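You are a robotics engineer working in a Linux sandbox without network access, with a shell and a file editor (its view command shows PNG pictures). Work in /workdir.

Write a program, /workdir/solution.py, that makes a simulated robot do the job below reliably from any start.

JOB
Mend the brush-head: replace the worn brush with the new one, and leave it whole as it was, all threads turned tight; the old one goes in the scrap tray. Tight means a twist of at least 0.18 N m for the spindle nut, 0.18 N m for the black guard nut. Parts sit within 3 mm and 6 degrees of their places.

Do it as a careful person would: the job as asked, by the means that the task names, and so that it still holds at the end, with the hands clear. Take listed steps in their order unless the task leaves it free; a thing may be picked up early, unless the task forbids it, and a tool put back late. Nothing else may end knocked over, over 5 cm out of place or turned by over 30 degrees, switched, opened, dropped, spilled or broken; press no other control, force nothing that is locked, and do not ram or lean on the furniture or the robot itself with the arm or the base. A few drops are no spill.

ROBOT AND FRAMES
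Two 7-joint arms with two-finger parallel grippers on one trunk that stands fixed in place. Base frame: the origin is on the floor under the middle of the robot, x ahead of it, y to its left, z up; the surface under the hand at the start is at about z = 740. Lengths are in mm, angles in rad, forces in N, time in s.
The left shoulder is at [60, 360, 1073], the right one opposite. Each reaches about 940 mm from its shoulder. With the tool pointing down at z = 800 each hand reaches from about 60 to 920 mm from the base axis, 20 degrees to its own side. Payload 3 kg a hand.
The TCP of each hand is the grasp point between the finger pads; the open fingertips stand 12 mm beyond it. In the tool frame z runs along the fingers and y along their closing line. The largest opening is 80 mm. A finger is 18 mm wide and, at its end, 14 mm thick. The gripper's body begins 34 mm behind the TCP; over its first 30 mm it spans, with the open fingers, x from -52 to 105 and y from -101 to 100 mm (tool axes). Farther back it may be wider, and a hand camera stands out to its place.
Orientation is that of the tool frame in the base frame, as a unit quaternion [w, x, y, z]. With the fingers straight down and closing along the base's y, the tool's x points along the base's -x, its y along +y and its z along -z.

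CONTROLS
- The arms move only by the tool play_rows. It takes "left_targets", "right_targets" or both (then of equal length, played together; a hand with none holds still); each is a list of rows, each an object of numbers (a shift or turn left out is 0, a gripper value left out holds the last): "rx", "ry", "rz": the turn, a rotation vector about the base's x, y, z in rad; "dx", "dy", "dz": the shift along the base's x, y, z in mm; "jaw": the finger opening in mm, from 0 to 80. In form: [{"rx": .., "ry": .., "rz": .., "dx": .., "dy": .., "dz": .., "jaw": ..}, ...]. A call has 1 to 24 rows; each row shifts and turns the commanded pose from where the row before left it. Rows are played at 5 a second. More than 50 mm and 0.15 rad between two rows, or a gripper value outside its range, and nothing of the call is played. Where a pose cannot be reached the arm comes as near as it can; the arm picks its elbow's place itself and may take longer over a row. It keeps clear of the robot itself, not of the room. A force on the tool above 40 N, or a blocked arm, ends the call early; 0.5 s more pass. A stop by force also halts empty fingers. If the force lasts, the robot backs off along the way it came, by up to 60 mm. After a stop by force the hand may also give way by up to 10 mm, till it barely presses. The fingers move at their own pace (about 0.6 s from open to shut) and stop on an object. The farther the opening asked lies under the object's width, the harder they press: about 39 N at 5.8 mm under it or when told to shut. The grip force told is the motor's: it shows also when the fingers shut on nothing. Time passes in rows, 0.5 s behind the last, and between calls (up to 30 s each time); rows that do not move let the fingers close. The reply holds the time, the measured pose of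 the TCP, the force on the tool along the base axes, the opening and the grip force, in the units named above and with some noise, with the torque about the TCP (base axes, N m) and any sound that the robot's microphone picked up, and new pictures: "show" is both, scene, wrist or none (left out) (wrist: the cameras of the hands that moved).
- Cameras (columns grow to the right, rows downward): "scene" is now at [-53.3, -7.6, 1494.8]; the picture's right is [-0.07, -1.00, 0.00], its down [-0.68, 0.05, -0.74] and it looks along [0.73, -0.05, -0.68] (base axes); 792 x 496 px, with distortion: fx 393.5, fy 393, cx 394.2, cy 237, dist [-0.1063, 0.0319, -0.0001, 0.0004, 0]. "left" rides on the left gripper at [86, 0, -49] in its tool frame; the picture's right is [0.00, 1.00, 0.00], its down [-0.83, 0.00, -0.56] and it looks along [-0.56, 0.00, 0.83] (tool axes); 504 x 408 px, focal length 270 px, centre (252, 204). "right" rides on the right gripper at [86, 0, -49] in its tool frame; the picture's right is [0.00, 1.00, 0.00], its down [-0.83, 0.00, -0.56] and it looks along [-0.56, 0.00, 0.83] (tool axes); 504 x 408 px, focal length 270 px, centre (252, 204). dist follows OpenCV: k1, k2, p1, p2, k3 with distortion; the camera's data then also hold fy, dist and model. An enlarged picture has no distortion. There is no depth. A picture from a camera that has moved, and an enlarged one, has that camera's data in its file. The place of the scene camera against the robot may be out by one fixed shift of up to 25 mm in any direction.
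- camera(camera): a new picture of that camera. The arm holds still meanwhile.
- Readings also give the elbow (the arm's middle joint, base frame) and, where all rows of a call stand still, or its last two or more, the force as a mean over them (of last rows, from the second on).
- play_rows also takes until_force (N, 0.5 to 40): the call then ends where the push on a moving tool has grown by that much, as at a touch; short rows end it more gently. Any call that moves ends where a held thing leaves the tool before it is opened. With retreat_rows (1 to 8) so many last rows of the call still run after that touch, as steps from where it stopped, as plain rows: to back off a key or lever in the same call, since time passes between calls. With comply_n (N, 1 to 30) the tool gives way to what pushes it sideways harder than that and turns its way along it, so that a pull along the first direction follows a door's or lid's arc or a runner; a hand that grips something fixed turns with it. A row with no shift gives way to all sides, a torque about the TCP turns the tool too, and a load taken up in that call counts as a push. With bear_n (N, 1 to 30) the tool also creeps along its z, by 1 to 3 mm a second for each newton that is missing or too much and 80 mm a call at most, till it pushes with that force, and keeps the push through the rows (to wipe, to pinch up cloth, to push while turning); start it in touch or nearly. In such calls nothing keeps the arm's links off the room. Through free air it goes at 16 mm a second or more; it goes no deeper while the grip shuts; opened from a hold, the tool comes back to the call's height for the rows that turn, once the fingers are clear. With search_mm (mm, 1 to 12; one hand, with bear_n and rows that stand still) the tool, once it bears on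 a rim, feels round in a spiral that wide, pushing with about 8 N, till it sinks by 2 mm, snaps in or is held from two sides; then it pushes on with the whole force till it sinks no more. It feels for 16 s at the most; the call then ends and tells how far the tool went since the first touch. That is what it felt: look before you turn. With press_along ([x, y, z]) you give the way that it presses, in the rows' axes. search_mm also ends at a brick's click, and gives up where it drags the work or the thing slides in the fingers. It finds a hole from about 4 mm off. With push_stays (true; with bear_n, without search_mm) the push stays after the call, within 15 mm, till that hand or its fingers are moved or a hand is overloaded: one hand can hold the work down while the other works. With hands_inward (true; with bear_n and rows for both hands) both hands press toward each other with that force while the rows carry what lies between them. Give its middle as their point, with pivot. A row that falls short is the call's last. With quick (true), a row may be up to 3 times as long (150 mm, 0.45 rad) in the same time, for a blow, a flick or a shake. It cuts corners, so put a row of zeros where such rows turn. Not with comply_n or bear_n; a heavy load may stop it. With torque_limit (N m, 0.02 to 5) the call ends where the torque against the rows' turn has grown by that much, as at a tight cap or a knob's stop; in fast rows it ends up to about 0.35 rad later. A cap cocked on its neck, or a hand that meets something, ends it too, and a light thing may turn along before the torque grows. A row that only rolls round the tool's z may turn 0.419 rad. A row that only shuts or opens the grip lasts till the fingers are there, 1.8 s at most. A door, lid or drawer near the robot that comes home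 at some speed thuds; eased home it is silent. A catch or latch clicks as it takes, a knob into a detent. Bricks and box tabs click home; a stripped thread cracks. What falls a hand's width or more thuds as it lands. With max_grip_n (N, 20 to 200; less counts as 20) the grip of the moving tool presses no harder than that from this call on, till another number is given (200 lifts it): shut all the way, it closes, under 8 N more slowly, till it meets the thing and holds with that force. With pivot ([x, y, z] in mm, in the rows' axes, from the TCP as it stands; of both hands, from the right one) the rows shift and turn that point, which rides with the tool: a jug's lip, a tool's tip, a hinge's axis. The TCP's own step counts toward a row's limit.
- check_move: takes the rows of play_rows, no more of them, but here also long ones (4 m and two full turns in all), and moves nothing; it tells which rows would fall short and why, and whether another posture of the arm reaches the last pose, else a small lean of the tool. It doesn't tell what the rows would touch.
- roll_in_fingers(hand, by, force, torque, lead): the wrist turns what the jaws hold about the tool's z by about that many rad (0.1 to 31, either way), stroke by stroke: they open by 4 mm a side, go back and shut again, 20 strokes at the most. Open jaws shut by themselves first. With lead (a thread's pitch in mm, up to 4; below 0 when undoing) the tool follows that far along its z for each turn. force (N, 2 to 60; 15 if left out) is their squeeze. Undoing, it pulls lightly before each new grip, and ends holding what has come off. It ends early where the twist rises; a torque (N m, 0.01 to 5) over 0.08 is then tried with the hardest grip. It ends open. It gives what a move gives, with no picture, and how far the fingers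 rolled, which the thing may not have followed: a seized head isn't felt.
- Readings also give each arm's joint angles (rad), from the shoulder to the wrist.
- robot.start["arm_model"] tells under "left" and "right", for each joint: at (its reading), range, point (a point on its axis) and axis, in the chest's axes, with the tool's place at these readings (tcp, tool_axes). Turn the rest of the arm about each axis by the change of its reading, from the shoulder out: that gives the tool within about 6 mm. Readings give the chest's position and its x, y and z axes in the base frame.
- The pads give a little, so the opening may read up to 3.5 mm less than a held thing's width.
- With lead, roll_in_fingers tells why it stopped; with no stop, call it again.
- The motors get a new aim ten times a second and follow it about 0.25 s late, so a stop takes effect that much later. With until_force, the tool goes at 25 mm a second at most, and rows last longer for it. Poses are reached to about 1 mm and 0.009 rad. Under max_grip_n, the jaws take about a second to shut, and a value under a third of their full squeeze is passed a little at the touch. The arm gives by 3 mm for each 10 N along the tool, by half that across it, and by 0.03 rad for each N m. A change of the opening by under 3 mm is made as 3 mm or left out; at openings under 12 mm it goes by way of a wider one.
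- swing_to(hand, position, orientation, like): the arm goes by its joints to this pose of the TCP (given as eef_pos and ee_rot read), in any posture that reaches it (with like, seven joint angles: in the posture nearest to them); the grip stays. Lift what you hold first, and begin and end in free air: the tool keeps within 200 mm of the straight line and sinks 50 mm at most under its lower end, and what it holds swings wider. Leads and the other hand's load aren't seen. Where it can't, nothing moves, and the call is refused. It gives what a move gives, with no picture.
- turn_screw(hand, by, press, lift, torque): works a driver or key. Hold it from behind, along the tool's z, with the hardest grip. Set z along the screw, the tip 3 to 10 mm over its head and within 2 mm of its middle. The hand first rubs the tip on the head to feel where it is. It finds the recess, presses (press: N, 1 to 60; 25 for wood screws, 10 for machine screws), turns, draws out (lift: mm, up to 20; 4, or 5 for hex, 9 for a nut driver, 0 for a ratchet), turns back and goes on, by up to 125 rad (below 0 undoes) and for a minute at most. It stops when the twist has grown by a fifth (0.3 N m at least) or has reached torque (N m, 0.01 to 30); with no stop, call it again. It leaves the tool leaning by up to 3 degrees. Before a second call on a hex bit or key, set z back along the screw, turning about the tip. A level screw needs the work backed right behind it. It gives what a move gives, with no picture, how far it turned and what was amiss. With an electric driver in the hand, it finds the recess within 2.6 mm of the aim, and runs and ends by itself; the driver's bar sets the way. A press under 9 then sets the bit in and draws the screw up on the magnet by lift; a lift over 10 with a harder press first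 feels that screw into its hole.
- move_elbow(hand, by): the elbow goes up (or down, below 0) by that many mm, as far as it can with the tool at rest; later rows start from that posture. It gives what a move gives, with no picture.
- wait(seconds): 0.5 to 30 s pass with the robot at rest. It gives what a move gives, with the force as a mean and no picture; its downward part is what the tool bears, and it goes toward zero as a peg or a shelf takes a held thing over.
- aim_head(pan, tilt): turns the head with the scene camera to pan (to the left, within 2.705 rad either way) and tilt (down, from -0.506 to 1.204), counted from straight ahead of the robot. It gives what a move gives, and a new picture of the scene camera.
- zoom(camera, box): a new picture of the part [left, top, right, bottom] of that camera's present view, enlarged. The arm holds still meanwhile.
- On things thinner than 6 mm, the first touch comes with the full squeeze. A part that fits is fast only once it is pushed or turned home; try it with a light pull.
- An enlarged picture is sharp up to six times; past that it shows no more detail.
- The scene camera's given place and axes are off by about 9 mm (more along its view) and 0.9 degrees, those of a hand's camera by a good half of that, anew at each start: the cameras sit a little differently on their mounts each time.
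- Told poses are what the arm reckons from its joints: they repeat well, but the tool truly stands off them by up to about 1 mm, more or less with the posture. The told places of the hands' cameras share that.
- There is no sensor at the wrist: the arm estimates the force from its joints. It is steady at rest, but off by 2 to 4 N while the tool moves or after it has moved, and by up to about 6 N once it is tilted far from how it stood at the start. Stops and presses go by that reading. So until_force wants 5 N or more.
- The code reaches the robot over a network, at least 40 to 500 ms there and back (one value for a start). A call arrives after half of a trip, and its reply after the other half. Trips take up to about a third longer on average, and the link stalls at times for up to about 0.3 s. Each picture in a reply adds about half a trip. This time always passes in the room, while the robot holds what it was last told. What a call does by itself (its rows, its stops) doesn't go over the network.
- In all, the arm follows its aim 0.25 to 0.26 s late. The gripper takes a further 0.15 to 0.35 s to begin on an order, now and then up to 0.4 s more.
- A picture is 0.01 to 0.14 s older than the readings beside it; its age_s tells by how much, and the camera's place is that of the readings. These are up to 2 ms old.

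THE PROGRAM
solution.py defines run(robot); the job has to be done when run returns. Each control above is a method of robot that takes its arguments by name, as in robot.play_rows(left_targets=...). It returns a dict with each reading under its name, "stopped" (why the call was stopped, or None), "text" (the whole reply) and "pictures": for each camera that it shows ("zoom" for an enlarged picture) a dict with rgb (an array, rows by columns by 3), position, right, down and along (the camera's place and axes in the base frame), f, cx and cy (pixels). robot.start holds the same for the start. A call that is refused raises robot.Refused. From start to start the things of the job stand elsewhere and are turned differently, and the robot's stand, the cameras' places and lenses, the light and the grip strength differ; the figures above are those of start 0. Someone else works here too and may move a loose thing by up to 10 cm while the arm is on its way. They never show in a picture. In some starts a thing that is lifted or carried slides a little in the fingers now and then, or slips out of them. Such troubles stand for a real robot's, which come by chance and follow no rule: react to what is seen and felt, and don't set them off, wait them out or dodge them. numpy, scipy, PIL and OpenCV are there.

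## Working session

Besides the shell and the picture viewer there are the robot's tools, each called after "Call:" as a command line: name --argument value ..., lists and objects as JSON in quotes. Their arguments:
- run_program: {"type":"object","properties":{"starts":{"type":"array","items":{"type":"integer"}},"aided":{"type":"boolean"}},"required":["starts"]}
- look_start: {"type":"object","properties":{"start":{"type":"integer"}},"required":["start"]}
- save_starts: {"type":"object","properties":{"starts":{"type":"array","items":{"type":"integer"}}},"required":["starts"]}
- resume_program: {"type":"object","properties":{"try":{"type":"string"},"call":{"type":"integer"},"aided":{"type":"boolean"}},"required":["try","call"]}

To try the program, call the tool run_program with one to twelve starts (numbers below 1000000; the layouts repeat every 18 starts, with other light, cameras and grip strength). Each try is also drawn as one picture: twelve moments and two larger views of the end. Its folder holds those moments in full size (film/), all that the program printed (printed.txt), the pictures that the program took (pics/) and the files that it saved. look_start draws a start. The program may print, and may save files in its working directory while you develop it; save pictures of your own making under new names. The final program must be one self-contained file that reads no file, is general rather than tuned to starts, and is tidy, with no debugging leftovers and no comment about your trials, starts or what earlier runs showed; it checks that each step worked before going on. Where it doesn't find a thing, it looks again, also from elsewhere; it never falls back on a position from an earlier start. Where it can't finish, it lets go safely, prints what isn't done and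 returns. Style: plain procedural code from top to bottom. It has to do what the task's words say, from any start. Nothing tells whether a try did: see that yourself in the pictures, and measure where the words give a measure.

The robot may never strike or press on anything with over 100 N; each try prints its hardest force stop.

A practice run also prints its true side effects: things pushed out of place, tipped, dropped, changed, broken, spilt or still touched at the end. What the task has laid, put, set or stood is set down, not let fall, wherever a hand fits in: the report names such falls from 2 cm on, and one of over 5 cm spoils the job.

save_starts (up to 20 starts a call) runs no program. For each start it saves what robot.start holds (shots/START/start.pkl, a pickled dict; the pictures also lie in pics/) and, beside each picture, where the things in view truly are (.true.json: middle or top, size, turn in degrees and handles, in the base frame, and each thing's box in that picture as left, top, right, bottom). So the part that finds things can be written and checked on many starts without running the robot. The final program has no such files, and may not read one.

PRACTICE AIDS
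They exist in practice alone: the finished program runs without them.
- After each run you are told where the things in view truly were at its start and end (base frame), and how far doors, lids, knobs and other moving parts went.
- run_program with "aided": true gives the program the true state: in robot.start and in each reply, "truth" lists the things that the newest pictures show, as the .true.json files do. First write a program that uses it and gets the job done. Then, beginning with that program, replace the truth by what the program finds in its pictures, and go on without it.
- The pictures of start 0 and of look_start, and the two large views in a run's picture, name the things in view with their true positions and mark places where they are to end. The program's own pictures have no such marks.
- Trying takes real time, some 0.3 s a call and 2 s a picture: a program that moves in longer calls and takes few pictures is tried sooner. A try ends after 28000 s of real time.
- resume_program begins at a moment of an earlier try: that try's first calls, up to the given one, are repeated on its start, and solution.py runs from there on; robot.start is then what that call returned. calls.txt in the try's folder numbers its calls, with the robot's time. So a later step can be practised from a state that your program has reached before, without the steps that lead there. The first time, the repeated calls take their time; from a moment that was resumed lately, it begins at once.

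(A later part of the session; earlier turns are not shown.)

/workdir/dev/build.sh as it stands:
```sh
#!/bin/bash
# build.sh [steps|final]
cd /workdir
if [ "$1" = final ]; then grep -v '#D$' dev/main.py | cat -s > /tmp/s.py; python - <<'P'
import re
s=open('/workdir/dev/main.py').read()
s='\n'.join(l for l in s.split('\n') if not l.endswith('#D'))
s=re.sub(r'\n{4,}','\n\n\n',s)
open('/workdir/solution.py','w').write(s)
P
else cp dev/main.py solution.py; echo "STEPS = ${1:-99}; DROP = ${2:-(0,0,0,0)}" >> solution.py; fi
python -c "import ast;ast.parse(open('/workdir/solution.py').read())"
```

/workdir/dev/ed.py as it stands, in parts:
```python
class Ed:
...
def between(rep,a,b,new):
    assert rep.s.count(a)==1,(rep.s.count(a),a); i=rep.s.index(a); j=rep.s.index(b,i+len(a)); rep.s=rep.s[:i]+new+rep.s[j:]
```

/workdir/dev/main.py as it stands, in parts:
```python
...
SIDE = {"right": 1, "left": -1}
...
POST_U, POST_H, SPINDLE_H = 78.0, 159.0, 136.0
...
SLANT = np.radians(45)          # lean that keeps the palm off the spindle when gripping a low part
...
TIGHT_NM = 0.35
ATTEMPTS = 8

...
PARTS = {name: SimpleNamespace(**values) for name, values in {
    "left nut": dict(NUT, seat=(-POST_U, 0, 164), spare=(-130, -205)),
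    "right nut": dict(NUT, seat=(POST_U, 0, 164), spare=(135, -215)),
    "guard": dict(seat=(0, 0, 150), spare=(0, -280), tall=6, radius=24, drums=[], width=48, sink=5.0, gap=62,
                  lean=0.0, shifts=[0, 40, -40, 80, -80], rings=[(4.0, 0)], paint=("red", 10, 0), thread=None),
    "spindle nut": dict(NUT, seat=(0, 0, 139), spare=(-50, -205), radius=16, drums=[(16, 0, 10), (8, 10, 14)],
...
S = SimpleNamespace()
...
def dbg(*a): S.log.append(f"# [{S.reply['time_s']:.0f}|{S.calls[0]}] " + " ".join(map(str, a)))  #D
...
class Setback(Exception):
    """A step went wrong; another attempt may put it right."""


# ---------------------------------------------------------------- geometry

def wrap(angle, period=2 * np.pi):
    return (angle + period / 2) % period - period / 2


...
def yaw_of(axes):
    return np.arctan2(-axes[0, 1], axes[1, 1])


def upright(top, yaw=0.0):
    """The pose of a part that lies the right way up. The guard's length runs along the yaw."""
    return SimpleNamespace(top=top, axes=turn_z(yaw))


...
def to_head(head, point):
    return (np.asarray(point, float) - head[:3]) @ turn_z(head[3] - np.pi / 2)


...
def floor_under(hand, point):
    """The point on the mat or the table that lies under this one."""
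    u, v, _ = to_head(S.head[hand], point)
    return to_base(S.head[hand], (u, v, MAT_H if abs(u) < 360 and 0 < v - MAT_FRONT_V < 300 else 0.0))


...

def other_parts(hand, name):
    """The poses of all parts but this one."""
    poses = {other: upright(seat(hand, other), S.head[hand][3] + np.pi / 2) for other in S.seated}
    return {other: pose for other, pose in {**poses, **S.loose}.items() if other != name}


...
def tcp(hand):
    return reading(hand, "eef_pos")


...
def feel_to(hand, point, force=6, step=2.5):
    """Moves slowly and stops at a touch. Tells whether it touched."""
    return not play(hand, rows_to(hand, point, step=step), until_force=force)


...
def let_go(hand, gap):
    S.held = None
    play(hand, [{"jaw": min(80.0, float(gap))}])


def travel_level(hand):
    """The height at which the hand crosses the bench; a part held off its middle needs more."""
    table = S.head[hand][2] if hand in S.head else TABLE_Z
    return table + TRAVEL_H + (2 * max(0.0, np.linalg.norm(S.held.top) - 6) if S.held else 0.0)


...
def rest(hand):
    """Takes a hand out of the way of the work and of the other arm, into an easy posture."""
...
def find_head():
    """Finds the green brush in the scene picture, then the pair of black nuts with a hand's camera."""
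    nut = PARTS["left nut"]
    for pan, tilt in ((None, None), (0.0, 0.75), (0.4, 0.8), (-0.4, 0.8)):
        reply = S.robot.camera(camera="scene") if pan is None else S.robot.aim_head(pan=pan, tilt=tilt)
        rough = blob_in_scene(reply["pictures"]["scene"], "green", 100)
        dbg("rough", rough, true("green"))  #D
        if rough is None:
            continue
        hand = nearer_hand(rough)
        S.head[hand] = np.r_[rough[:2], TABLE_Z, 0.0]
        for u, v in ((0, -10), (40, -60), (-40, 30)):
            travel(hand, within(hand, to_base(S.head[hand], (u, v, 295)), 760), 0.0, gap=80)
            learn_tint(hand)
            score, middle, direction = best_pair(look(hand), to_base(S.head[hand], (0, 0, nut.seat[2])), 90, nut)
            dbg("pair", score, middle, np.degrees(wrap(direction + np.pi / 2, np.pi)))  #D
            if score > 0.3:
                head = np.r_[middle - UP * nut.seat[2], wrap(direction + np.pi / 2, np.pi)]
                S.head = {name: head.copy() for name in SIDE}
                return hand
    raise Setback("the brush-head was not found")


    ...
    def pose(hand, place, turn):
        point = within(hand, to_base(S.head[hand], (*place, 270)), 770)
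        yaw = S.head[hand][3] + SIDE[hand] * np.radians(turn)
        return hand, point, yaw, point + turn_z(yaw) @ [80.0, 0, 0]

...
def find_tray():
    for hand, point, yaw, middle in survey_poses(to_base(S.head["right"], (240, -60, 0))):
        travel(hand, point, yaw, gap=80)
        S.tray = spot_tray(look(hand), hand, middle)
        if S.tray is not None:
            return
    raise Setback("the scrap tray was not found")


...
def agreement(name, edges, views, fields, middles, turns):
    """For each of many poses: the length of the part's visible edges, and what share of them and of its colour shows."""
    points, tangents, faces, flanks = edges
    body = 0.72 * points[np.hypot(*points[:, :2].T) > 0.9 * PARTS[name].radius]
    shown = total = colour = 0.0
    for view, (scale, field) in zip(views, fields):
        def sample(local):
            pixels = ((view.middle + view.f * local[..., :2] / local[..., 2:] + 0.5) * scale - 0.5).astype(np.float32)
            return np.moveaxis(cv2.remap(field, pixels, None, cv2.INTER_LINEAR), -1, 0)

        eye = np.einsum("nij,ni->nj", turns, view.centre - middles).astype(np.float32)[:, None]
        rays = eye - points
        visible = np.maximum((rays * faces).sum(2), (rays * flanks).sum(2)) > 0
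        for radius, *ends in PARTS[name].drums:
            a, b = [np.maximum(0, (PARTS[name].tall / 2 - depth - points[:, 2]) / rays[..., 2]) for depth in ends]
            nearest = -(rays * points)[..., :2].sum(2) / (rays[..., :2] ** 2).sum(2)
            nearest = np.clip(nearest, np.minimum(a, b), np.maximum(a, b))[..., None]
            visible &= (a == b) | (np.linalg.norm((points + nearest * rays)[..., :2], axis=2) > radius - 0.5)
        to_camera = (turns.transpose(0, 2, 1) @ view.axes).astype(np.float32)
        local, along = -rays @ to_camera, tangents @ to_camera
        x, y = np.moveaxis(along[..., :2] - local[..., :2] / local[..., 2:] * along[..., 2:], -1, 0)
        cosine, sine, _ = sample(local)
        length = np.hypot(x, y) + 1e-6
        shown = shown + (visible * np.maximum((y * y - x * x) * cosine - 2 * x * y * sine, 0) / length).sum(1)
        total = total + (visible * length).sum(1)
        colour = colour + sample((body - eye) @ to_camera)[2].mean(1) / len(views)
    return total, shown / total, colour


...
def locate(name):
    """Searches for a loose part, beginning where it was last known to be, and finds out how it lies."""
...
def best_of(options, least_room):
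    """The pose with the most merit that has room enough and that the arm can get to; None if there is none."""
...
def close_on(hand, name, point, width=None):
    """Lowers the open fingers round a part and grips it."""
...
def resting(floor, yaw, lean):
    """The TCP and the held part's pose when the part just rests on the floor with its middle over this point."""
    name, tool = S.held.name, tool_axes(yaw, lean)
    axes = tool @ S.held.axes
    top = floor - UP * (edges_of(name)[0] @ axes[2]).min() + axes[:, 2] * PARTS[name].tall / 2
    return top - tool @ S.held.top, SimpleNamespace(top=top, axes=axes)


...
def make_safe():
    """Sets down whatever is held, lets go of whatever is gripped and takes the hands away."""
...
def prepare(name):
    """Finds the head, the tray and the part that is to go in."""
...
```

```bash
cd /workdir; sed -n 820,1200p dev/main.py
```

```text
        point = np.r_[near[:2], max(travel_level(hand), near[2] + 40 + size)] - turn_z(yaw) @ [30.0, 0, 0]
        travel(hand, within(hand, point, 780), yaw, gap=80)
        axes = measured_axes(hand)
        camera = corrected(S.robot.start["pictures"][hand], np.zeros(6))
        camera.centre, camera.axes = tcp(hand) + axes @ S.rig[hand].centre, axes @ S.rig[hand].axes
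        pixel = project(camera, near)
        half = camera.f * size / ((near - camera.centre) @ camera.axes[:, 2])
        if np.all(np.abs(pixel - camera.middle) < camera.middle - half / 3):
            box = np.r_[np.maximum(pixel - half, 0), np.minimum(pixel + half, camera.rgb.shape[1::-1])]
            views.append(look(hand, [int(edge) for edge in box]))
    return views


def note_pose(name, fit):
    """Enters a fitted part as seated or loose."""
    part, hand, axes = PARTS[name], fit.hand, fit.axes
    if name != "guard":
        axis = axes[:, 2] * (np.sign(axes[2, 2]) if name == "spacer" else 1)
        axes = Rotation.from_euler("ZY", [np.arctan2(axis[1], axis[0]), np.arccos(np.clip(axis[2], -1, 1))]).as_matrix()
    top = fit.middle + axes[:, 2] * part.tall / 2
    *aside, rise = top - seat(hand, name)
    askew = abs(wrap(yaw_of(axes) - S.head[hand][3] - np.pi / 2, np.pi)) * POST_U * (name == "guard")
    S.loose[name] = upright(top, yaw_of(axes))
    if axes[2, 2] > 0.99 and lies_flat(name):
        top[2] = floor_under(hand, top)[2] + part.tall
    elif axes[2, 2] > 0.99 and np.hypot(*aside) + askew < 4 and rise < 2.5 + (part.thread[1] if part.thread else 0):
        del S.loose[name]
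        S.seated[name] = max(rise, 0.0) if part.thread else 0.0
    elif axes[2, 2] < 0.997:
        S.loose[name].axes = axes


def examine(name, near):
    """Looks closely at a place and fits the part there. Returns the fit, or None if it makes no sense."""
    for _ in range(2):
        hand = nearer_hand(near)
        views = views_round(hand, name, near)
        if len(views) < 2:
            return None
        fit = fit_pose(name, views, near)
        record(hand, name, views, near, fit)  #D
        if fit.quality < 0.2 or np.linalg.norm(fit.middle - near) < 20:
            break
        near = fit.middle
    fit.hand = hand
    return fit if is_plausible(hand, name, fit) else None


def locate(name):
    """Searches for a loose part, beginning where it was last known to be, and finds out how it lies."""
    tried, doubtful = [], []
    for hand, point, yaw, middle in survey_poses(S.loose[name].top):
        travel(hand, point, yaw, gap=80)
        places = suspects(hand, name, look(hand), middle)
        dbg("suspects", name, [to_head(S.head[hand], p).round() for p in places[:4]], true(name))  #D
        for place in places[:3 if len(tried) < 8 else 1]:
            if all(np.linalg.norm(place - other) > 15 for other in tried):
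                tried.append(place)
                fit = examine(name, place)
                if fit and fit.quality > 0.31:
                    return note_pose(name, fit)
                if fit and fit.quality > 0.15:
                    doubtful.append(fit)
    if not doubtful:
        raise Setback(f"the {name} was not found")
    note_pose(name, max(doubtful, key=lambda fit: fit.quality))


# ---------------------------------------------------------------- choosing a grasp

def fill(boxes):
    """Points that fill boxes given as (low x, high x, low y, high y, low z, high z)."""
    grids = [np.meshgrid(*[np.linspace(low, high, int((high - low) / 9) + 2) for low, high in np.reshape(box, (3, 2))])
             for box in boxes]
    return np.vstack([np.stack(grid, -1).reshape(-1, 3) for grid in grids])


# The gripper's body, its camera and the wrist, in the tool's frame.
GRIPPER = fill([(-24, 24, -102, 102, -50, -34), (-32, 32, -104, 104, -130, -50), (-52, -24, -18, 18, -100, -40),
                (24, 105, -18, 18, -100, -36), (-52, 52, -90, 90, -260, -110)])


def obstacles(hand, name):
    """Everything but the named part, as upright blocks (u, v, half length, half width, top, turn)."""
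    head = S.head[hand]
    blocks = [(0, 0, 900, 900, 0, 0), (0, MAT_FRONT_V + 150, 360, 150, MAT_H, 0), (0, 0, 108, 58, BASE_H, 0),
              (0, 0, 6, 6, SPINDLE_H, 0), (POST_U, 0, 6, 6, POST_H, 0), (-POST_U, 0, 6, 6, POST_H, 0)]
    blocks += [(u, v, 13, 13, 24, 0) for u in (-104, 104) for v in (-54, 54)]       # the stops at the base's corners
    blocks += [(-190, 270, 220, 100, 265, 0)]                                       # the leaflet
    if S.tray is not None:
        u, v, _ = to_head(head, S.tray)
        blocks += [(u + shift, v, 3, 65, TRAY_RIM_H, 0) for shift in (-63, 63)]
        blocks += [(u, v + shift, 65, 3, TRAY_RIM_H, 0) for shift in (-63, 63)]
    for other, pose in other_parts(hand, name).items():
        u, v, top = to_head(head, pose.top)
        if other == "guard":
            turn = yaw_of(pose.axes) - head[3] + np.pi / 2
            blocks += [(u, v, 95, 24, top, turn), (u, v, 49, 24, top + 8, turn)]
        for radius, depth, _ in PARTS[other].drums:
            if radius > 20:
                blocks += [(u, v, 0.95 * radius, 0.4 * radius, top - depth, k * np.pi / 4) for k in range(4)]
            elif depth == 0:
                blocks.append((u, v, radius, radius, top, 0))
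    return blocks


def clearance(hand, name, point, axes, gap, foot):
    """How far, up to 8 mm, the open gripper stays from other things; its fingers may come down to the part's foot."""
    head = S.head[hand]
    fingers = fill([(-9, 9, gap / 2, gap / 2 + 15, -34, 12), (-9, 9, -gap / 2 - 15, -gap / 2, -34, 12)])
    points = to_head(head, point + np.vstack([fingers, GRIPPER]) @ axes.T)
    least = 8.0
    for u, v, length, width, height, turn in obstacles(hand, name):
        low = points if head[2] + height > foot + 3 else points[len(fingers):]
        low = low[low[:, 2] < height + least]
        if len(low):
            local = (low - [u, v, 0]) @ turn_z(turn)
            gaps = np.c_[np.abs(local[:, :2]) - [length, width], local[:, 2] - height]
            least = min(least, (np.linalg.norm(np.maximum(gaps, 0), axis=1) + np.minimum(gaps.max(1), 0)).min())
    return least


def finger_depth(lean):
    """How far under the TCP the fingers' lowest corners are."""
    return 12 * np.cos(lean) + 9 * abs(np.sin(lean))


def grip_point(name, top, lean):
    """Where the TCP goes to take an upright part."""
    return top + UP * (finger_depth(lean) - PARTS[name].sink)


def wrist_allows(hand, point, yaw, lean):
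    """Keeps the last joint off its ends and a slanted tool well off the line of the forearm."""
    angle = np.degrees(SIDE[hand] * (yaw - bearing(hand, point)))
    most = 162 - 0.12 * max(0, 650 - span(hand, point)) if lean > 0.1 else 180
    return -90 <= angle <= most and span(hand, point) > 250 and in_reach(hand, point, yaw, lean)


def easy_yaw(hand, lean):
    return S.head[hand][3] + SIDE[hand] * (np.pi if lean > 0.1 else np.pi / 2)


def righting(name, top, axis, lean):
    """For a part with this top and axis in the tool's frame: the lean that sets it down best, and the tilt left.

    A part let go with that tilt topples the right way up, or, if it is a nut, at least onto its side.
    """
    wanted = wrap(np.arctan2(axis[0], -axis[2]) - 0.35) + 0.35
    best = np.clip(wanted, BACKWARD, np.radians(90 if top[0] < -12 else 62))
    left = abs(wanted - best)
    return (best, left) if left < np.radians(104 if PARTS[name].radius < 20 else 73) else (lean, np.pi)


def grasps(hand, name, leans, shifts):
    """The ways in which a hand may close on a loose part as it lies, each with its merit."""
    part, pose = PARTS[name], S.loose[name]
    axis = pose.axes[:, 2]
    foot = outline(name, pose)[:, 2].min()
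    on_side = abs(axis[2]) < 0.6
    if on_side:
        normal = pose.axes[:, 0] * np.sign(pose.axes[2, 0])
        crown, sink = pose.top - axis * 5 + normal * part.radius, part.radius + 8
    elif axis[2] > 0:
        normal, crown, sink = axis, pose.top, part.sink
    else:
        normal, crown, sink = -axis, pose.top - axis * part.tall, np.clip(part.tall - 2, 8, 13)
    for lean, shift in product(leans, shifts if name == "guard" or axis[2] < -0.6 else [0]):
        width = part.width
        gap = part.gap + 4
        if name != "guard" and axis[2] < 0.6:
            width = 2 * np.sqrt(part.radius ** 2 - max(0, abs(shift) - 8) ** 2)
            gap = min(80, 2 * part.radius + 12)
        liked = easy_yaw(hand, lean)
        for yaw in (yaw_of(pose.axes) + np.pi * np.arange(-2, 3) if on_side or name == "guard"
                    else liked + np.radians(np.arange(-270, 271, 10))):
            _, y, z = normal @ turn_z(yaw)
            bank = np.arctan2(-y, z)
            axes = tool_axes(yaw, lean, bank)
            slant = np.arctan2(axes[:, 0] @ normal, -axes[:, 2] @ normal)
            point = crown + normal * (finger_depth(slant) - sink) + np.cross(normal, axes[:, 1]) * shift
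            if -0.6 < slant < 1.0 and wrist_allows(hand, point, yaw, lean):
                room = clearance(hand, name, point, axes, gap, foot)
                left = righting(name, (pose.top - point) @ axes, axis @ axes, lean)[1]
                failures = sum(np.linalg.norm(point - old.point) < 15 and abs(yaw - old.yaw) + abs(lean - old.lean) < 0.3
                               for old in S.failed)
                merit = (room - 5 * (left + failures) - 1.5 * abs(yaw - liked) - 2 * abs(slant) - 3 * abs(bank)
                         - abs(shift) / 50 - span(hand, point) / 300)
                yield SimpleNamespace(hand=hand, point=point, yaw=yaw, lean=lean, bank=bank, normal=normal,
                                      width=width, gap=gap, room=room, merit=merit)


def best_of(options, least_room):
    """The pose with the most merit that has room enough and that the arm can get to; None if there is none."""
    options = sorted((option for option in options if option.room > least_room), key=lambda option: -option.merit)
    for option in options[:25]:
        if can_travel(option.hand, option.point, option.yaw, option.lean, option.bank):
            dbg("best of", len(options), [o is option for o in options].index(True), option.hand, to_head(S.head[option.hand], option.point), np.degrees([option.yaw, option.lean, option.bank]).round(), "room", round(option.room, 1), "merit", round(option.merit, 1))  #D
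            return option
    dbg("none of", len(options))  #D
    return None


def work_pose(hand, name):
    """Yaw and lean with which this hand meets the part's seat."""
    yaw, lean, point = S.head[hand][3], PARTS[name].lean, seat(hand, name)
    if lean:
        return yaw + SIDE[hand] * np.pi, lean
    if name == "guard":
        return yaw + SIDE[hand] * np.pi / 2, 0.0
    return yaw, 0.0 if in_reach(hand, point + UP * 45, yaw, 0.0) else OUTREACH


def stroke_ends(hand, name, lean):
    """The yaws between which the wrist turns a nut; the second is the farther anticlockwise."""
    middle = bearing(hand, seat(hand, name))
    if lean:
        return middle - np.pi / 3, middle + np.pi / 3
    middle += SIDE[hand] * np.pi / 4
    return middle - 0.75 * np.pi, middle + 0.75 * np.pi


# ---------------------------------------------------------------- taking and setting down

def place_in_hand(hand, name, picture):
    """Where the held part's bore is against the TCP, in axes that turn with the yaw; None if not seen."""
    part, axes = PARTS[name], measured_axes(hand)
    frame = turn_z(yaw_of(axes))
    expected = tcp(hand) - grip_point(name, np.zeros(3), S.aim[hand].lean) - frame[:, 0] * POST_U * (name == "guard")
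    view = corrected(dict(picture, position=tcp(hand) + axes @ S.rig[hand].centre), S.mount[hand])
    score, point = best_match(view, expected, 10, 0.4, part.rings[:2])
    dbg("in hand", name, round(float(score), 2), (sharpen(view, point, part.rings) - expected) @ frame, reading(hand, "width"), true(name), tcp(hand))  #D
    return (sharpen(view, point, part.rings) - expected) @ frame if score > 0.2 else None


def close_on(hand, name, point, width=None):
    """Lowers the open fingers round a part and grips it."""
    if feel_to(hand, point):
        if tcp(hand)[2] > point[2] + 3 and feel_to(hand, point, 9) and tcp(hand)[2] > point[2] + 3:
            raise Setback(f"something is in the way of the {name}")
        play(hand, rows_to(hand, tcp(hand) + UP * 1.2))
    grip(hand, name, width)


def lift(hand, point):
    """Raises the held part without dragging along what it may catch on."""
    name = S.held.name
    if all(feel_to(hand, point, 10, step=5) for _ in range(3)):
        S.loose[name] = upright(tcp(hand))
        let_go(hand, S.held.width + 14)
        raise Setback(f"the {name} is caught")


def resting(floor, yaw, lean):
    """The TCP and the held part's pose when the part just rests on the floor with its middle over this point."""
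    name, tool = S.held.name, tool_axes(yaw, lean)
    axes = tool @ S.held.axes
    top = floor - UP * (edges_of(name)[0] @ axes[2]).min() + axes[:, 2] * PARTS[name].tall / 2
    return top - tool @ S.held.top, SimpleNamespace(top=top, axes=axes)


def set_down(floor, yaw, lean):
    """Carries the held part to a place, lowers it until it rests there, lets go and draws the hand away."""
    hand, name = S.held.hand, S.held.name
    point, pose = resting(floor, yaw, lean)
    askew = pose.axes[2, 2] < 0.99
    travel(hand, point + UP * (40 if askew else 20), yaw, lean)
    if not feel_to(hand, point - UP * 20):
        raise Setback(f"the {name} found nothing to rest on")
    if tcp(hand)[2] > point[2] + 3:
        feel_to(hand, point - UP * 20, 8)
    dbg("set down", name, tcp(hand) - point, true(name))  #D
    S.loose[name] = pose
    let_go(hand, S.held.width + 13)
    away = rows_to(hand, S.aim[hand].point + turn_z(yaw) @ [45.0, 0, 5.0], step=5) if lean > 1.3 else []
    move(hand, away + rows_to(hand, S.aim[hand].point + UP * 55, step=10 if askew else 25))


def park():
    """Sets the held part down in front of the head and sees how it lies.

    A part that is held askew goes to the mat's edge, over which the tool can lean farther to right it.
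    """
    hand, name = S.held.hand, S.held.name
    lean, left = righting(name, S.held.top, S.held.axes[:, 2], S.aim[hand].lean)
    places = [PARTS[name].spare]
    if left > 0.1 or lean > SLANT + 0.1:
        places = [(SIDE[hand] * u, MAT_FRONT_V + max(25, 1.4 * PARTS[name].radius)) for u in (190, 250, 310)]
    options = []
    for place, turn in product(places, np.radians(np.arange(-270, 271, 10))):
        floor, yaw = floor_under(hand, to_base(S.head[hand], (*place, 0))), easy_yaw(hand, lean) + turn
        point = resting(floor, yaw, lean)[0]
        if wrist_allows(hand, point, yaw, lean):
            room = clearance(hand, name, point, tool_axes(yaw, lean), min(80, S.held.width + 13), floor[2])
            options.append(SimpleNamespace(hand=hand, point=point, yaw=yaw, lean=lean, bank=0.0, floor=floor,
                                           room=room, merit=room - 2 * abs(turn)))
    option = best_of(options, -15)
    if option is None:
        raise Setback(f"there is no way to set the {name} down")
    set_down(option.floor, option.yaw, lean)
    if not (lies_flat(name) and spot(hand, name, 30)):
        locate(name)


def drag(name):
    """Presses the shut fingers on a part that leaves no room for a grip and draws it away from the head."""
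    pose, options = S.loose[name], []
    body = outline(name, pose)
    crown = pose.top if name == "guard" else np.r_[body.mean(0)[:2], body[:, 2].max()]
    for hand, lean, turn in product(SIDE, (0.0, SLANT / 2, SLANT), np.radians(np.arange(-270, 271, 10))):
        yaw = easy_yaw(hand, lean) + turn
        point = crown + UP * 9 * np.sin(lean) - tool_axes(yaw, lean)[:, 2] * 12
        if wrist_allows(hand, point, yaw, lean):
            room = clearance(hand, name, point, tool_axes(yaw, lean), 0, body[:, 2].min())
            options.append(SimpleNamespace(hand=hand, point=point, yaw=yaw, lean=lean, bank=0.0, room=room,
                                           merit=room - abs(turn) - 3 * lean))
    option = best_of(options, -3)
    if option is None:
        raise Setback(f"the {name} lies where no hand can get at it")
    hand = option.hand
    place = to_head(S.head[hand], crown)
    away = crown - to_base(S.head[hand], (np.clip(place[0], -55, 55), 0, place[2]))
    travel(hand, option.point + UP * 30, option.yaw, option.lean, gap=0)
    feel_to(hand, option.point - UP * 6)
    feel_to(hand, S.aim[hand].point + 35 * away / np.linalg.norm(away), force=15)
    dbg("dragged", name, tcp(hand) - option.point, reading(hand, "ft_force"), true(name))  #D
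    move(hand, rows_to(hand, S.aim[hand].point + UP * 40, step=20))
    locate(name)


def rescue(name):
    """Takes a part that lies awkwardly in whatever way is open, and parks it as nearly upright as can be."""
    leans = (0.0, np.radians(-30), BACKWARD, OUTREACH, np.radians(25), SLANT)
    grasp = best_of([grasp for hand in SIDE for grasp in grasps(hand, name, leans, PARTS[name].shifts)], -3)
    if grasp is None:
        return drag(name)
    hand = grasp.hand
    S.failed.append(grasp)
    travel(hand, grasp.point + grasp.normal * 30, grasp.yaw, grasp.lean, grasp.gap, grasp.bank)
    close_on(hand, name, grasp.point, grasp.width)
    dbg("rescue", name, reading(hand, "width"), round(grasp.width, 1), tcp(hand) - grasp.point, true(name))  #D
    hold(hand, name, S.loose[name])
    u, v, h = to_head(S.head[hand], grasp.point)
    lift(hand, S.aim[hand].point + UP * (max(15, 180 - h) if abs(u) < 110 and abs(v) < 70 else 15))
    S.failed.pop()
    park()


def pick(grasp, name):
    """Looks at a flat part from close by and takes it. Tells whether it still lay where it was thought to."""
    hand, yaw, lean = grasp.hand, grasp.yaw, grasp.lean
    travel(hand, grasp.point + UP * 50, yaw, lean, gap=grasp.gap + 20)
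    if not spot(hand, name, 30):
        locate(name)
        return False
    pose = S.loose[name]
    point = grip_point(name, pose.top, lean)
    swing = wrap(yaw_of(pose.axes) - yaw, np.pi) if name == "guard" else 0.0
    if np.linalg.norm(point - grasp.point) > 8 or abs(swing) > 0.15:
        return False
    move(hand, [{"jaw": float(grasp.gap)}] + rows_to(hand, point + UP * 30, yaw + swing))
    close_on(hand, name, point)
    for across in yaw + SIDE[hand] * np.pi / 2 * np.array([-1, 1]) if name != "guard" and lean == 0 else ():
        room = clearance(hand, name, point, tool_axes(across, lean), grasp.gap, pose.top[2] - PARTS[name].tall)
        if wrist_allows(hand, point, across, lean) and room > 2:        # a second grip, crosswise, centres it
            move(hand, [{"jaw": float(grasp.gap)}] + rows_to(hand, point + UP * 25)
                 + rows_to(hand, yaw=across, roll=0.4) + rows_to(hand, point + UP * 15))
            close_on(hand, name, point)
            break
    hold(hand, name, pose)
    S.held.seen = place_in_hand(hand, name, photograph(hand))
    return True


def fetch(hand, name, lean):
    """Gets a loose part into this hand with this lean; from an awkward place it is first brought to the front."""
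    for _ in range(8):
        grasp = best_of(grasps(hand, name, [lean], [0]), 2) if lies_flat(name) else None
        if grasp is None:
            rescue(name)
        elif pick(grasp, name):
```

```bash
cd /workdir; sed -n 1200,1560p dev/main.py
```

```text
        elif pick(grasp, name):
            return
        if name in S.seated:
            break
    raise Setback(f"the {name} could not be picked up")


# ---------------------------------------------------------------- threads

def comes_off(hand):
    """Pulls lightly on the gripped nut and tells whether it followed."""
    start, height = S.aim[hand].point, tcp(hand)[2]
    play(hand, rows_to(hand, start + UP * 4.5))
    dbg("pull", tcp(hand)[2] - height, reading(hand, "ft_force"))  #D
    if tcp(hand)[2] - height > 2.2:
        return True
    play(hand, rows_to(hand, start))
    return False


def regrip(hand, name, point, yaw):
    """Lets go of a nut, turns back above the guard's ribs and grips it again."""
    let_go(hand, PARTS[name].gap)
    lift = UP * (8 if PARTS[name].seat[0] else 0)
    rows = rows_to(hand, point + lift) + rows_to(hand, yaw=yaw, roll=0.41) + rows_to(hand, point)
    if not play(hand, rows):
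        if S.reply["stopped"]:
            raise Setback(f"the fingers met something beside the {name}")
        play(hand, rows_to(hand, point))
    grip(hand, name)


def unscrew(hand, name, lean):
    """Turns the gripped nut anticlockwise, stroke by stroke, until it is free in the fingers."""
    pitch, free = PARTS[name].thread
    first, last = stroke_ends(hand, name, lean)
    low = grip_point(name, seat(hand, name), lean)
    turns = S.seated[name] / pitch
    while turns < 14:
        start = S.aim[hand].yaw
        point = low + UP * min(free, pitch * (turns + (last - start) / (2 * np.pi)))
        play(hand, rows_to(hand, point, last, roll=0.41))
        turns += max(0.1, (S.aim[hand].yaw - start) / (2 * np.pi))
        S.seated[name] = min(free, turns * pitch)
        if turns * pitch > free - 0.8 and comes_off(hand):
            dbg("free after", turns)  #D
            return
        regrip(hand, name, point, first)
    raise Setback(f"the {name} does not come off")


def is_tight(hand):
    """Turns on in small steps while the twist builds up. The reading is noisy, so three are averaged."""
    twists = []
    for _ in range(10):
        play(hand, rows_to(hand, yaw=S.aim[hand].yaw - 0.04))
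        twists.append(reading(hand, "wrist_torque")[2])
        dbg("twist", twists[-1], true(S.name))  #D
        if len(twists) >= 3 and not 0.12 < np.mean(twists[-3:]) < TIGHT_NM:
            break
    return np.mean(twists[-3:]) >= TIGHT_NM


def screw_down(hand, name, lean):
    """Turns the gripped nut, which rests on its thread, clockwise until it is tight."""
    pitch, free = PARTS[name].thread
    last, first = stroke_ends(hand, name, lean)
    low = np.r_[S.aim[hand].point[:2], grip_point(name, seat(hand, name), lean)[2]]
    play(hand, rows_to(hand, S.aim[hand].point - UP))
    rise, turns, tested = S.seated[name], 0.0, False
    for _ in range(50 if lean else 22):
        start = S.aim[hand].yaw
        left = max(0.0, rise - pitch * (turns + (start - last) / (2 * np.pi)))
        point = low + UP * left
        rows = rows_to(hand, point - UP * 0.7 * (turns < 1), last, roll=0.41 if left > 0.5 else 0.15)
        finished = play(hand, rows, torque_limit=TIGHT_NM)
        turns += (start - S.aim[hand].yaw) / (2 * np.pi)
        S.seated[name] = max(0.0, rise - pitch * turns)
        if not finished:
            dbg("stop after", turns)  #D
            if is_tight(hand):
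                dbg("tight after", turns)  #D
                return
            if S.aim[hand].yaw - last > 0.5 and S.reply["stopped"] is None:
                continue
        if turns > 1.2 and not tested:
            tested = True
            if comes_off(hand):
                lift_off(hand, name, lean)
                raise Setback(f"the {name} did not take the thread")
        regrip(hand, name, point, first)
    raise Setback(f"the {name} does not get tight")


# ---------------------------------------------------------------- steps of the job

def over_shaft(hand, name, point, lean):
    """The TCP straight above a point at which the held part is just clear of its shaft's tip."""
    part = PARTS[name]
    tip = S.head[hand][2] + (POST_H if part.seat[2] > 145 else SPINDLE_H)
    return grip_point(name, np.r_[point[:2], tip + part.tall + 8], lean)


def grip_on_head(hand, name, stroke_end):
    """Grips a seated part, a nut with the wrist at one end of its stroke. Returns the tool's lean."""
    yaw, lean = work_pose(hand, name)
    over = np.r_[seat(hand, name)[:2], travel_level(hand)]
    check_head(hand, over, S.head[hand][3] if name == "guard" else yaw, lean, gap=80)
    point = grip_point(name, seat(hand, name) + UP * S.seated[name], lean)
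    if PARTS[name].thread:
        yaw = stroke_ends(hand, name, lean)[stroke_end]
    travel(hand, over, yaw, lean, gap=PARTS[name].gap)
    move(hand, rows_to(hand, point + UP * 25, step=25))
    close_on(hand, name, point)
    dbg("gripped", name, reading(hand, "width"), tcp(hand) - point, true(name))  #D
    return lean


def lift_off(hand, name, lean):
    """Draws the gripped part off its shaft."""
    aim = S.aim[hand]
    hold(hand, name, upright(aim.point - grip_point(name, np.zeros(3), lean), aim.yaw))
    lift(hand, over_shaft(hand, name, aim.point, lean))


def take_from_head(hand, name):
    lean = grip_on_head(hand, name, 0)
    if PARTS[name].thread:
        unscrew(hand, name, lean)
    lift_off(hand, name, lean)


def is_parked(name):
    if name in S.seated or not lies_flat(name):
        return False
    head, pose = S.head["right"], S.loose[name]
    square = name != "guard" or abs(wrap(yaw_of(pose.axes) - head[3] - np.pi / 2, np.pi)) < 0.25
    return square and np.linalg.norm(to_head(head, pose.top)[:2] - PARTS[name].spare) < 20


def take_off(name):
    """Brings a part from the head to the place where it waits."""
    for _ in range(6):
        if is_parked(name):
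            return
        if name in S.seated:
            take_from_head(nearer_hand(seat("right", name)), name)
            park()
        else:
            rescue(name)
    raise Setback(f"the {name} could not be laid aside")


def scrap(name):
    """Takes the part off the head and sets it down in the tray."""
    hand = nearer_hand(S.tray)
    if name in S.seated:
        take_from_head(hand, name)
    elif S.loose[name].axes[2, 2] < -0.98 and np.linalg.norm((S.loose[name].top - S.tray)[:2]) < 30:
        return
    else:
        fetch(hand, name, SLANT)
    yaw = bearing(hand, S.tray) + SIDE[hand] * np.radians(152)
    travel(hand, np.r_[S.tray[:2], travel_level(hand)] + turn_z(yaw) @ [175.0, 0, 0], yaw, SLANT)
    tray = spot_tray(look(hand), hand, S.tray)
    if tray is None:
        park()
        find_tray()
        raise Setback("the tray was not where it had been")
    S.tray = tray
    set_down(np.r_[tray[:2], S.head[hand][2] + TRAY_FLOOR_H] + turn_z(yaw) @ [5.0, 0, 0], yaw, SLANT)
    if not spot(hand, name, 20):
        locate(name)
    if name in S.seated or np.linalg.norm((S.loose[name].top - tray)[:2]) > 30:
        raise Setback(f"the {name} is not in the tray")


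def insert(hand, name, point, rest_over):
    """Lowers the held part over its shaft to the given TCP point, probing round about where it catches."""
    probes = [(0, 0)] + [(radius, 2 * np.pi * k / count) for radius, count in ((1.4, 6), (2.8, 10))
                         for k in range(count)]
    for radius, angle in probes:
        goal = point + turn_z(angle) @ [radius, 0, 0]
        if radius:
            play(hand, rows_to(hand, S.aim[hand].point + UP * 3))
            play(hand, rows_to(hand, np.r_[goal[:2], S.aim[hand].point[2] + 1.5]))
        for force in (6, 9):
            feel_to(hand, goal - UP * 4, force)
            dbg("insert", name, radius, force, tcp(hand) - point, reading(hand, "ft_force"))  #D
            if tcp(hand)[2] - point[2] < rest_over:
                return
    raise Setback(f"the {name} does not go over its shaft")


def set_on_head(hand, name):
    """Fetches a loose part and lowers it over its shaft, a nut onto its thread. Returns the tool's lean."""
    part = PARTS[name]
    yaw, lean = work_pose(hand, name)
    over = np.r_[seat(hand, name)[:2], travel_level(hand)]
    if name == "guard":
        check_head(hand, over, S.head[hand][3], lean, gap=80)
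    fetch(hand, name, lean)
    if name == "guard":
        travel(hand, over, yaw, lean)
        picture = photograph(hand)
    else:
        picture = check_head(hand, over, yaw, lean)
    offset = place_in_hand(hand, name, picture)
    if offset is None or S.held.seen is None or np.linalg.norm(offset - S.held.seen) > 1.2:
        raise Setback(f"the {name} has shifted in the fingers")
    yaw = work_pose(hand, name)[0]
    if name == "guard":
        yaw += offset[1] / POST_U
        offset[1] = 0
    elif lean == 0:
        offset[0] = 0
    if part.thread:
        yaw = stroke_ends(hand, name, lean)[1]
    rise = part.thread[1] if part.thread else 0.0
    point = grip_point(name, seat(hand, name), lean) + UP * rise - turn_z(yaw) @ offset
    travel(hand, np.r_[point[:2], over[2]], yaw, lean)
    move(hand, rows_to(hand, over_shaft(hand, name, point, lean), step=20))
    insert(hand, name, point, 1.8 if part.thread else 2.7)
    S.held, S.seated[name] = None, rise
    return lean


def sits_home(hand, name):
    """Rises from a part that was just let go and tells whether the camera sees it down on its seat."""
    move(hand, rows_to(hand, S.aim[hand].point + UP * 45, step=20))
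    bore = seat(hand, name) - turn_z(S.aim[hand].yaw)[:, 0] * POST_U * (name == "guard")
    score, seen = best_match(look(hand), bore, 10, 0.5, PARTS[name].rings[:2])
    dbg("seated", name, round(float(score), 2), seen - bore, true(name))  #D
    if score < 0.25 or np.linalg.norm(seen - bore) > 2.5 or S.seated[name] > 1:
        del S.seated[name]
        S.loose[name] = upright(seat(hand, name))
        locate(name)
    return S.seated.get(name, np.inf) < 2


def put_on(name):
    """Sets a part in its place on the head and, if it is a nut, screws it down."""
    part = PARTS[name]
    if name in S.seated and not part.thread:
        return
    hand = nearer_hand(S.loose[name].top if name == "new brush" else seat("right", name))
    lean = grip_on_head(hand, name, 1) if name in S.seated else set_on_head(hand, name)
    if part.thread:
        screw_down(hand, name, lean)
    let_go(hand, part.gap)
    if not sits_home(hand, name):
        if name in S.seated:
            take_from_head(hand, name)
        raise Setback(f"the {name} did not go down onto its seat")


def make_safe():
    """Sets down whatever is held, lets go of whatever is gripped and takes the hands away."""
    if S.held:
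        park()
    for hand in SIDE:
        if reading(hand, "finger_force") > 5:
            let_go(hand, max(reading(hand, "width") + 8, 34))
    for hand in SIDE:
        rest(hand)


def persist(step, name):
    """Does a step; after a setback it sees what has become of the part and tries again."""
    S.name = name; dbg("=====", step.__name__, name)  #D
    for attempt in range(ATTEMPTS):
        try:
            if attempt:
                make_safe()
                if name in S.loose:
                    locate(name)
            return step(name)
        except Setback as setback:
            print(f"Setback: {setback}.")
            dbg("SETBACK", setback)  #D
            last = setback
            if sum("SETBACK" in l and ("not found" in l or "no hand" in l) for l in S.log) >= 2: break  #D
    raise last


def prepare(name):
    """Finds the head, the tray and the part that is to go in."""
    make_safe()
    first = find_head()
    for hand in (first, OTHER[first]):
        calibrate(hand)
    find_tray()
    S.loose[name] = upright(to_base(S.head["left"], (-240, -50, MAT_H)))
    locate(name)


def record(hand, name, views, near, fit):  #D
    dbg("FIT", name, round(float(fit.quality), 2), to_head(S.head[hand], fit.middle).round(1), "tilt", np.degrees(np.arccos(fit.axes[2, 2])).round(), S.fits, is_plausible(hand, name, fit), fit.middle.round(1), true(name))  #D
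    import pickle; pickle.dump(dict(hand=hand, name=name, near=near, truth=S.truth, S={k: getattr(S, k) for k in ("head", "seated", "loose", "tray")}, views=[dict(vars(v), rgb=cv2.imencode(".png", v.rgb.clip(0, 255).round().astype(np.uint8))[1]) for v in views]), open(f"fit{S.calls[0]}.pkl", "wb"))  #D
class Tap:  #D
    def __init__(s, robot): s.r = robot; s.Refused = robot.Refused; s.start = robot.start; s.last = None; s.rng = np.random.default_rng(int(robot.start['pictures']['scene']['rgb'].sum()))  #D
    def __getattr__(s, k):  #D
        def call(**kw):  #D
            S.calls[0] += 1; drop = False  #D
            if DROP[0] and S.reply['time_s'] > 2700: raise s.Refused('practice time is up')  #D
            if k == 'play_rows' and S.held and S.held.hand + '_targets' in kw:  #D
                rows = kw[S.held.hand + '_targets']  #D
                if s.last is not S.held: s.last = S.held; s.left = s.rng.uniform(*DROP[1:3]) if s.rng.random() < DROP[0] / (1 + sum('INJECT ' + S.held.name in l for l in S.log)) else 1e9  #D
                for i, row in enumerate(rows):  #D
                    s.left -= np.hypot(row.get('dx', 0), row.get('dy', 0)) + DROP[3] * abs(row.get('dz', 0))  #D
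                    if s.left < 0:  #D
                        rows = [dict(r) for r in rows[:i + 2]]; rows[max(i - 1, 0)]['jaw'] = float(min(80, S.held.width + 14)); kw[S.held.hand + '_targets'] = rows; drop = True; dbg('INJECT', S.held.name); break  #D
            r = getattr(s.r, k)(**kw)  #D
            if drop: r['stopped'] = 'left the tool (injected)'  #D
            if r.get('truth'): S.truth = r['truth']  #D
            if k == 'check_move' and 'every row' not in r['text']: dbg('check', r['text'][:200])  #D
            return r  #D
        return call  #D


def run(robot):
    S.calls, S.truth, S.log = [0], [], []  #D
    S.robot, S.reply, S.random = robot, robot.start, np.random.default_rng(0)
    S.robot = Tap(robot)  #D
    S.aim, S.head, S.mount, S.tint, S.rig = {}, {}, {}, {}, {}
    S.seated = {name: 0.0 for name in PARTS if name != "new brush"}
    S.loose, S.failed, S.held, S.tray = {}, [], None, None
    for hand in SIDE:
        adopt_pose(hand)
        S.mount[hand], S.tint[hand] = np.zeros(6), np.ones(3)
        camera, axes = corrected(robot.start["pictures"][hand], S.mount[hand]), measured_axes(hand)
        S.rig[hand] = SimpleNamespace(centre=(camera.centre - tcp(hand)) @ axes, axes=axes.T @ camera.axes)
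    covers = ["left nut", "right nut", "guard", "spindle nut", "flange", "green brush", "spacer"]
    steps = ([("find the head, the tray and the new brush", prepare, "new brush")]
             + [(f"take off the {name}", take_off, name) for name in covers]
             + [("put the worn brush in the scrap tray", scrap, "worn brush")]
             + [(f"fit the {name}", put_on, name) for name in ["new brush"] + covers[::-1]])
    steps = steps[:STEPS]  #D
    try:
        while steps:
            persist(*steps[0][1:])
            steps.pop(0)
    except (Setback, robot.Refused) as trouble:
        print(f"Gave up because {trouble}. Not done: " + "; ".join(step[0] for step in steps) + ".")
    finally: open("log.txt", "w").write("\n".join(S.log))  #D
    try:
        make_safe()
        for hand in SIDE:
            rest(hand)
    except (Setback, robot.Refused) as trouble:
        print(f"The hands are not clear: {trouble}.")
    if not steps:
        print("The brush-head is mended.")
    dbg("END"); open("log.txt", "w").write("\n".join(S.log) + "\n")  #D
```

```bash
cd /workdir/dev; cp main.py main_v2a.py; cat ed.py; cat > /tmp/e1.py <<'EOF'
from ed import *
with Ed() as rep:
    rep('ATTEMPTS = 8', 'ATTEMPTS = 12')
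    rep('''    """A step went wrong; another attempt may put it right."""
''', '''    """A step went wrong; another attempt may put it right."""


class NotFound(Setback):
    """A search of the whole bench did not turn a thing up."""
''')
    rep('raise Setback("the brush-head was not found")', 'raise NotFound("the brush-head was not found")')
    rep('raise Setback("the scrap tray was not found")', 'raise NotFound("the scrap tray was not found")')
    rep('raise Setback(f"the {name} was not found")', 'raise NotFound(f"the {name} was not found")')
    # squareness
    rep('''def other_parts(hand, name):''', '''def skew(hand, name, axes):
    """By how much a part with these axes is turned against the line of the posts; round parts never are."""
    return abs(wrap(yaw_of(axes) - S.head[hand][3] - np.pi / 2, np.pi)) if name == "guard" else 0.0


def other_parts(hand, name):''')
    rep('''    askew = abs(wrap(yaw_of(axes) - S.head[hand][3] - np.pi / 2, np.pi)) * POST_U * (name == "guard")
''', '''    off_seat = np.hypot(*aside) + POST_U * skew(hand, name, axes)
''')
    rep('np.hypot(*aside) + askew < 4 and', 'off_seat < 4 and')
    rep('''    head, pose = S.head["right"], S.loose[name]
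    square = name != "guard" or abs(wrap(yaw_of(pose.axes) - head[3] - np.pi / 2, np.pi)) < 0.25
    return square and np.linalg.norm(to_head(head, pose.top)[:2] - PARTS[name].spare) < 20
''', '''    pose = S.loose[name]
    miss = np.linalg.norm(to_head(S.head["right"], pose.top)[:2] - PARTS[name].spare)
    return miss < 20 and skew("right", name, pose.axes) < 0.25
''')
    rep('''    places = [PARTS[name].spare]
    if left > 0.1 or lean > SLANT + 0.1:
        places''', '''    at_edge = left > 0.1 or lean > SLANT + 0.1
    places = [PARTS[name].spare]
    if at_edge:
        places''')
    rep('''        point = resting(floor, yaw, lean)[0]
''', '''        point, pose = resting(floor, yaw, lean)
''')
    rep('''            options.append(SimpleNamespace(hand=hand, point=point, yaw=yaw, lean=lean, bank=0.0, floor=floor,
                                           room=room, merit=room - 2 * abs(turn)))
    option = best_of(options, -15)
    if option is None:
        raise Setback(f"there is no way to set the {name} down")
''', '''            merit = room - 2 * abs(turn) - (0 if at_edge else 30 * skew(hand, name, pose.axes))
            options.append(SimpleNamespace(hand=hand, point=point, yaw=yaw, lean=lean, bank=0.0, floor=floor,
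                                           room=room, merit=merit))
    option = best_of(options, -15)
    if option is None:
        feel_to(hand, floor_under(hand, tcp(hand)), step=5)
        abandon(f"the {name} had to be set down on the spot", S.held.width + 14)
''')
    # abandon helper
    rep('''        name = S.held.name
        S.loose[name] = upright(tcp(hand))
        let_go(hand, 80)
        raise Setback(f"the {name} slipped out of the fingers")
''', '''        abandon(f"the {S.held.name} slipped out of the fingers", 80)
''')
    rep('''def travel_level(hand):''', '''def abandon(reason, gap):
    """Opens the fingers and breaks the step off; the part that they held has to be looked for anew."""
    S.loose[S.held.name] = upright(tcp(S.held.hand))
    let_go(S.held.hand, gap)
    raise Setback(reason)


def travel_level(hand):''')
    rep('''    name = S.held.name
    if all(feel_to(hand, point, 10, step=5) for _ in range(3)):
        S.loose[name] = upright(tcp(hand))
        let_go(hand, S.held.width + 14)
        raise Setback(f"the {name} is caught")
''', '''    if all(feel_to(hand, point, 10, step=5) for _ in range(3)):
        abandon(f"the {S.held.name} is caught", S.held.width + 14)
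''')
    # ribs
    rep('''            blocks += [(u, v, 95, 24, top, turn), (u, v, 49, 24, top + 8, turn)]
''', '''            blocks.append((u, v, 95, 24, top, turn))
            blocks += [(u - rib * np.sin(turn), v + rib * np.cos(turn), 49, 2, top + 8, turn) for rib in (-22, 22)]
''')
    rep('''                failures = sum(np.linalg.norm(point - old.point) < 15 and abs(yaw - old.yaw) + abs(lean - old.lean) < 0.3
                               for old in S.failed)
''', '''                failures = sum(np.linalg.norm(point - old.point) < 15 and abs(wrap(yaw - old.yaw, np.pi)) < 0.5
                               and abs(lean - old.lean) < 0.3 for old in S.failed)
''')
    rep('''def close_on(hand, name, point, width=None):
    """Lowers the open fingers round a part and grips it."""
    if feel_to(hand, point):
        if tcp(hand)[2] > point[2] + 3 and feel_to(hand, point, 9) and tcp(hand)[2] > point[2] + 3:
''', '''def close_on(hand, name, point, width=None, slack=3.0):
    """Lowers the open fingers round a part, to within the slack of the point, and grips it."""
    if feel_to(hand, point):
        if tcp(hand)[2] > point[2] + 3 and feel_to(hand, point, 9) and tcp(hand)[2] > point[2] + slack:
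''')
    rep('close_on(hand, name, grasp.point, grasp.width)', 'close_on(hand, name, grasp.point, grasp.width, max(3.0, PARTS[name].sink - 5))')
    rep('fit.quality > 0.31', 'fit.quality > 0.27')
    rep('fit.quality > 0.15', 'fit.quality > 0.2')
    rep('if score < 0.25 or np.linalg.norm(seen - bore)', 'if score < 0.18 or np.linalg.norm(seen - bore)')
    rep('''    elif lean == 0:
        offset[0] = 0
''', '''    elif lean <= 0:
        offset[0] = 0           # from so low an angle the camera cannot tell this from a change of height
''')
    between(rep, '''    for attempt in range(ATTEMPTS):''', '''def prepare(name):''', '''    setbacks = []
    while len(setbacks) < ATTEMPTS and sum(isinstance(setback, NotFound) for setback in setbacks) < 2:
        try:
            if setbacks:
                make_safe()
                if name in S.loose:
                    locate(name)
            return step(name)
        except (Setback, S.robot.Refused) as setback:
            print(f"Setback: {setback}.")
            dbg("SETBACK", setback)  #D
            setbacks.append(setback)
    raise setbacks[-1]


''')
    rep('''    try:
        make_safe()
        for hand in SIDE:
            rest(hand)
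    except (Setback, robot.Refused) as trouble:
        print(f"The hands are not clear: {trouble}.")
''', '''    for _ in range(3):
        try:
            make_safe()
            break
        except (Setback, robot.Refused) as trouble:
            print(f"The hands are not clear yet: {trouble}.")
''')
    rep('''    """For each of many poses: the length of the part's visible edges, and what share of them and of its colour shows."""''',
        '''    """For each of many poses: the length of the part's visible edges, and how much of them and its colour shows."""''')
EOF
PYTHONPATH=. python /tmp/e1.py; sed -n '/^def persist/,/^def record/p' main.py; ./build.sh final; cd ..; awk 'length>120{print FILENAME": "FNR": "length}' solution.py; python -m pyflakes solution.py 2>&1 | head; wc -l solution.py
```

```text
class Ed:
    def __enter__(s): s.s=open('/workdir/dev/main.py').read(); return s
    def __call__(s,a,b):
        assert s.s.count(a)==1,(s.s.count(a),a); s.s=s.s.replace(a,b)
    def __exit__(s,t,*a):
        if t is None: open('/workdir/dev/main.py','w').write(s.s)
def between(rep,a,b,new):
    assert rep.s.count(a)==1,(rep.s.count(a),a); i=rep.s.index(a); j=rep.s.index(b,i+len(a)); rep.s=rep.s[:i]+new+rep.s[j:]
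def persist(step, name):
    """Does a step; after a setback it sees what has become of the part and tries again."""
    S.name = name; dbg("=====", step.__name__, name)  #D
    setbacks = []
    while len(setbacks) < ATTEMPTS and sum(isinstance(setback, NotFound) for setback in setbacks) < 2:
        try:
            if setbacks:
                make_safe()
                if name in S.loose:
                    locate(name)
            return step(name)
        except (Setback, S.robot.Refused) as setback:
            print(f"Setback: {setback}.")
            dbg("SETBACK", setback)  #D
            setbacks.append(setback)
    raise setbacks[-1]


def prepare(name):
    """Finds the head, the tray and the part that is to go in."""
    make_safe()
    first = find_head()
    for hand in (first, OTHER[first]):
        calibrate(hand)
    find_tray()
    S.loose[name] = upright(to_base(S.head["left"], (-240, -50, MAT_H)))
    locate(name)


def record(hand, name, views, near, fit):  #D
python3.13: No module named pyflakes
1504 solution.py
```

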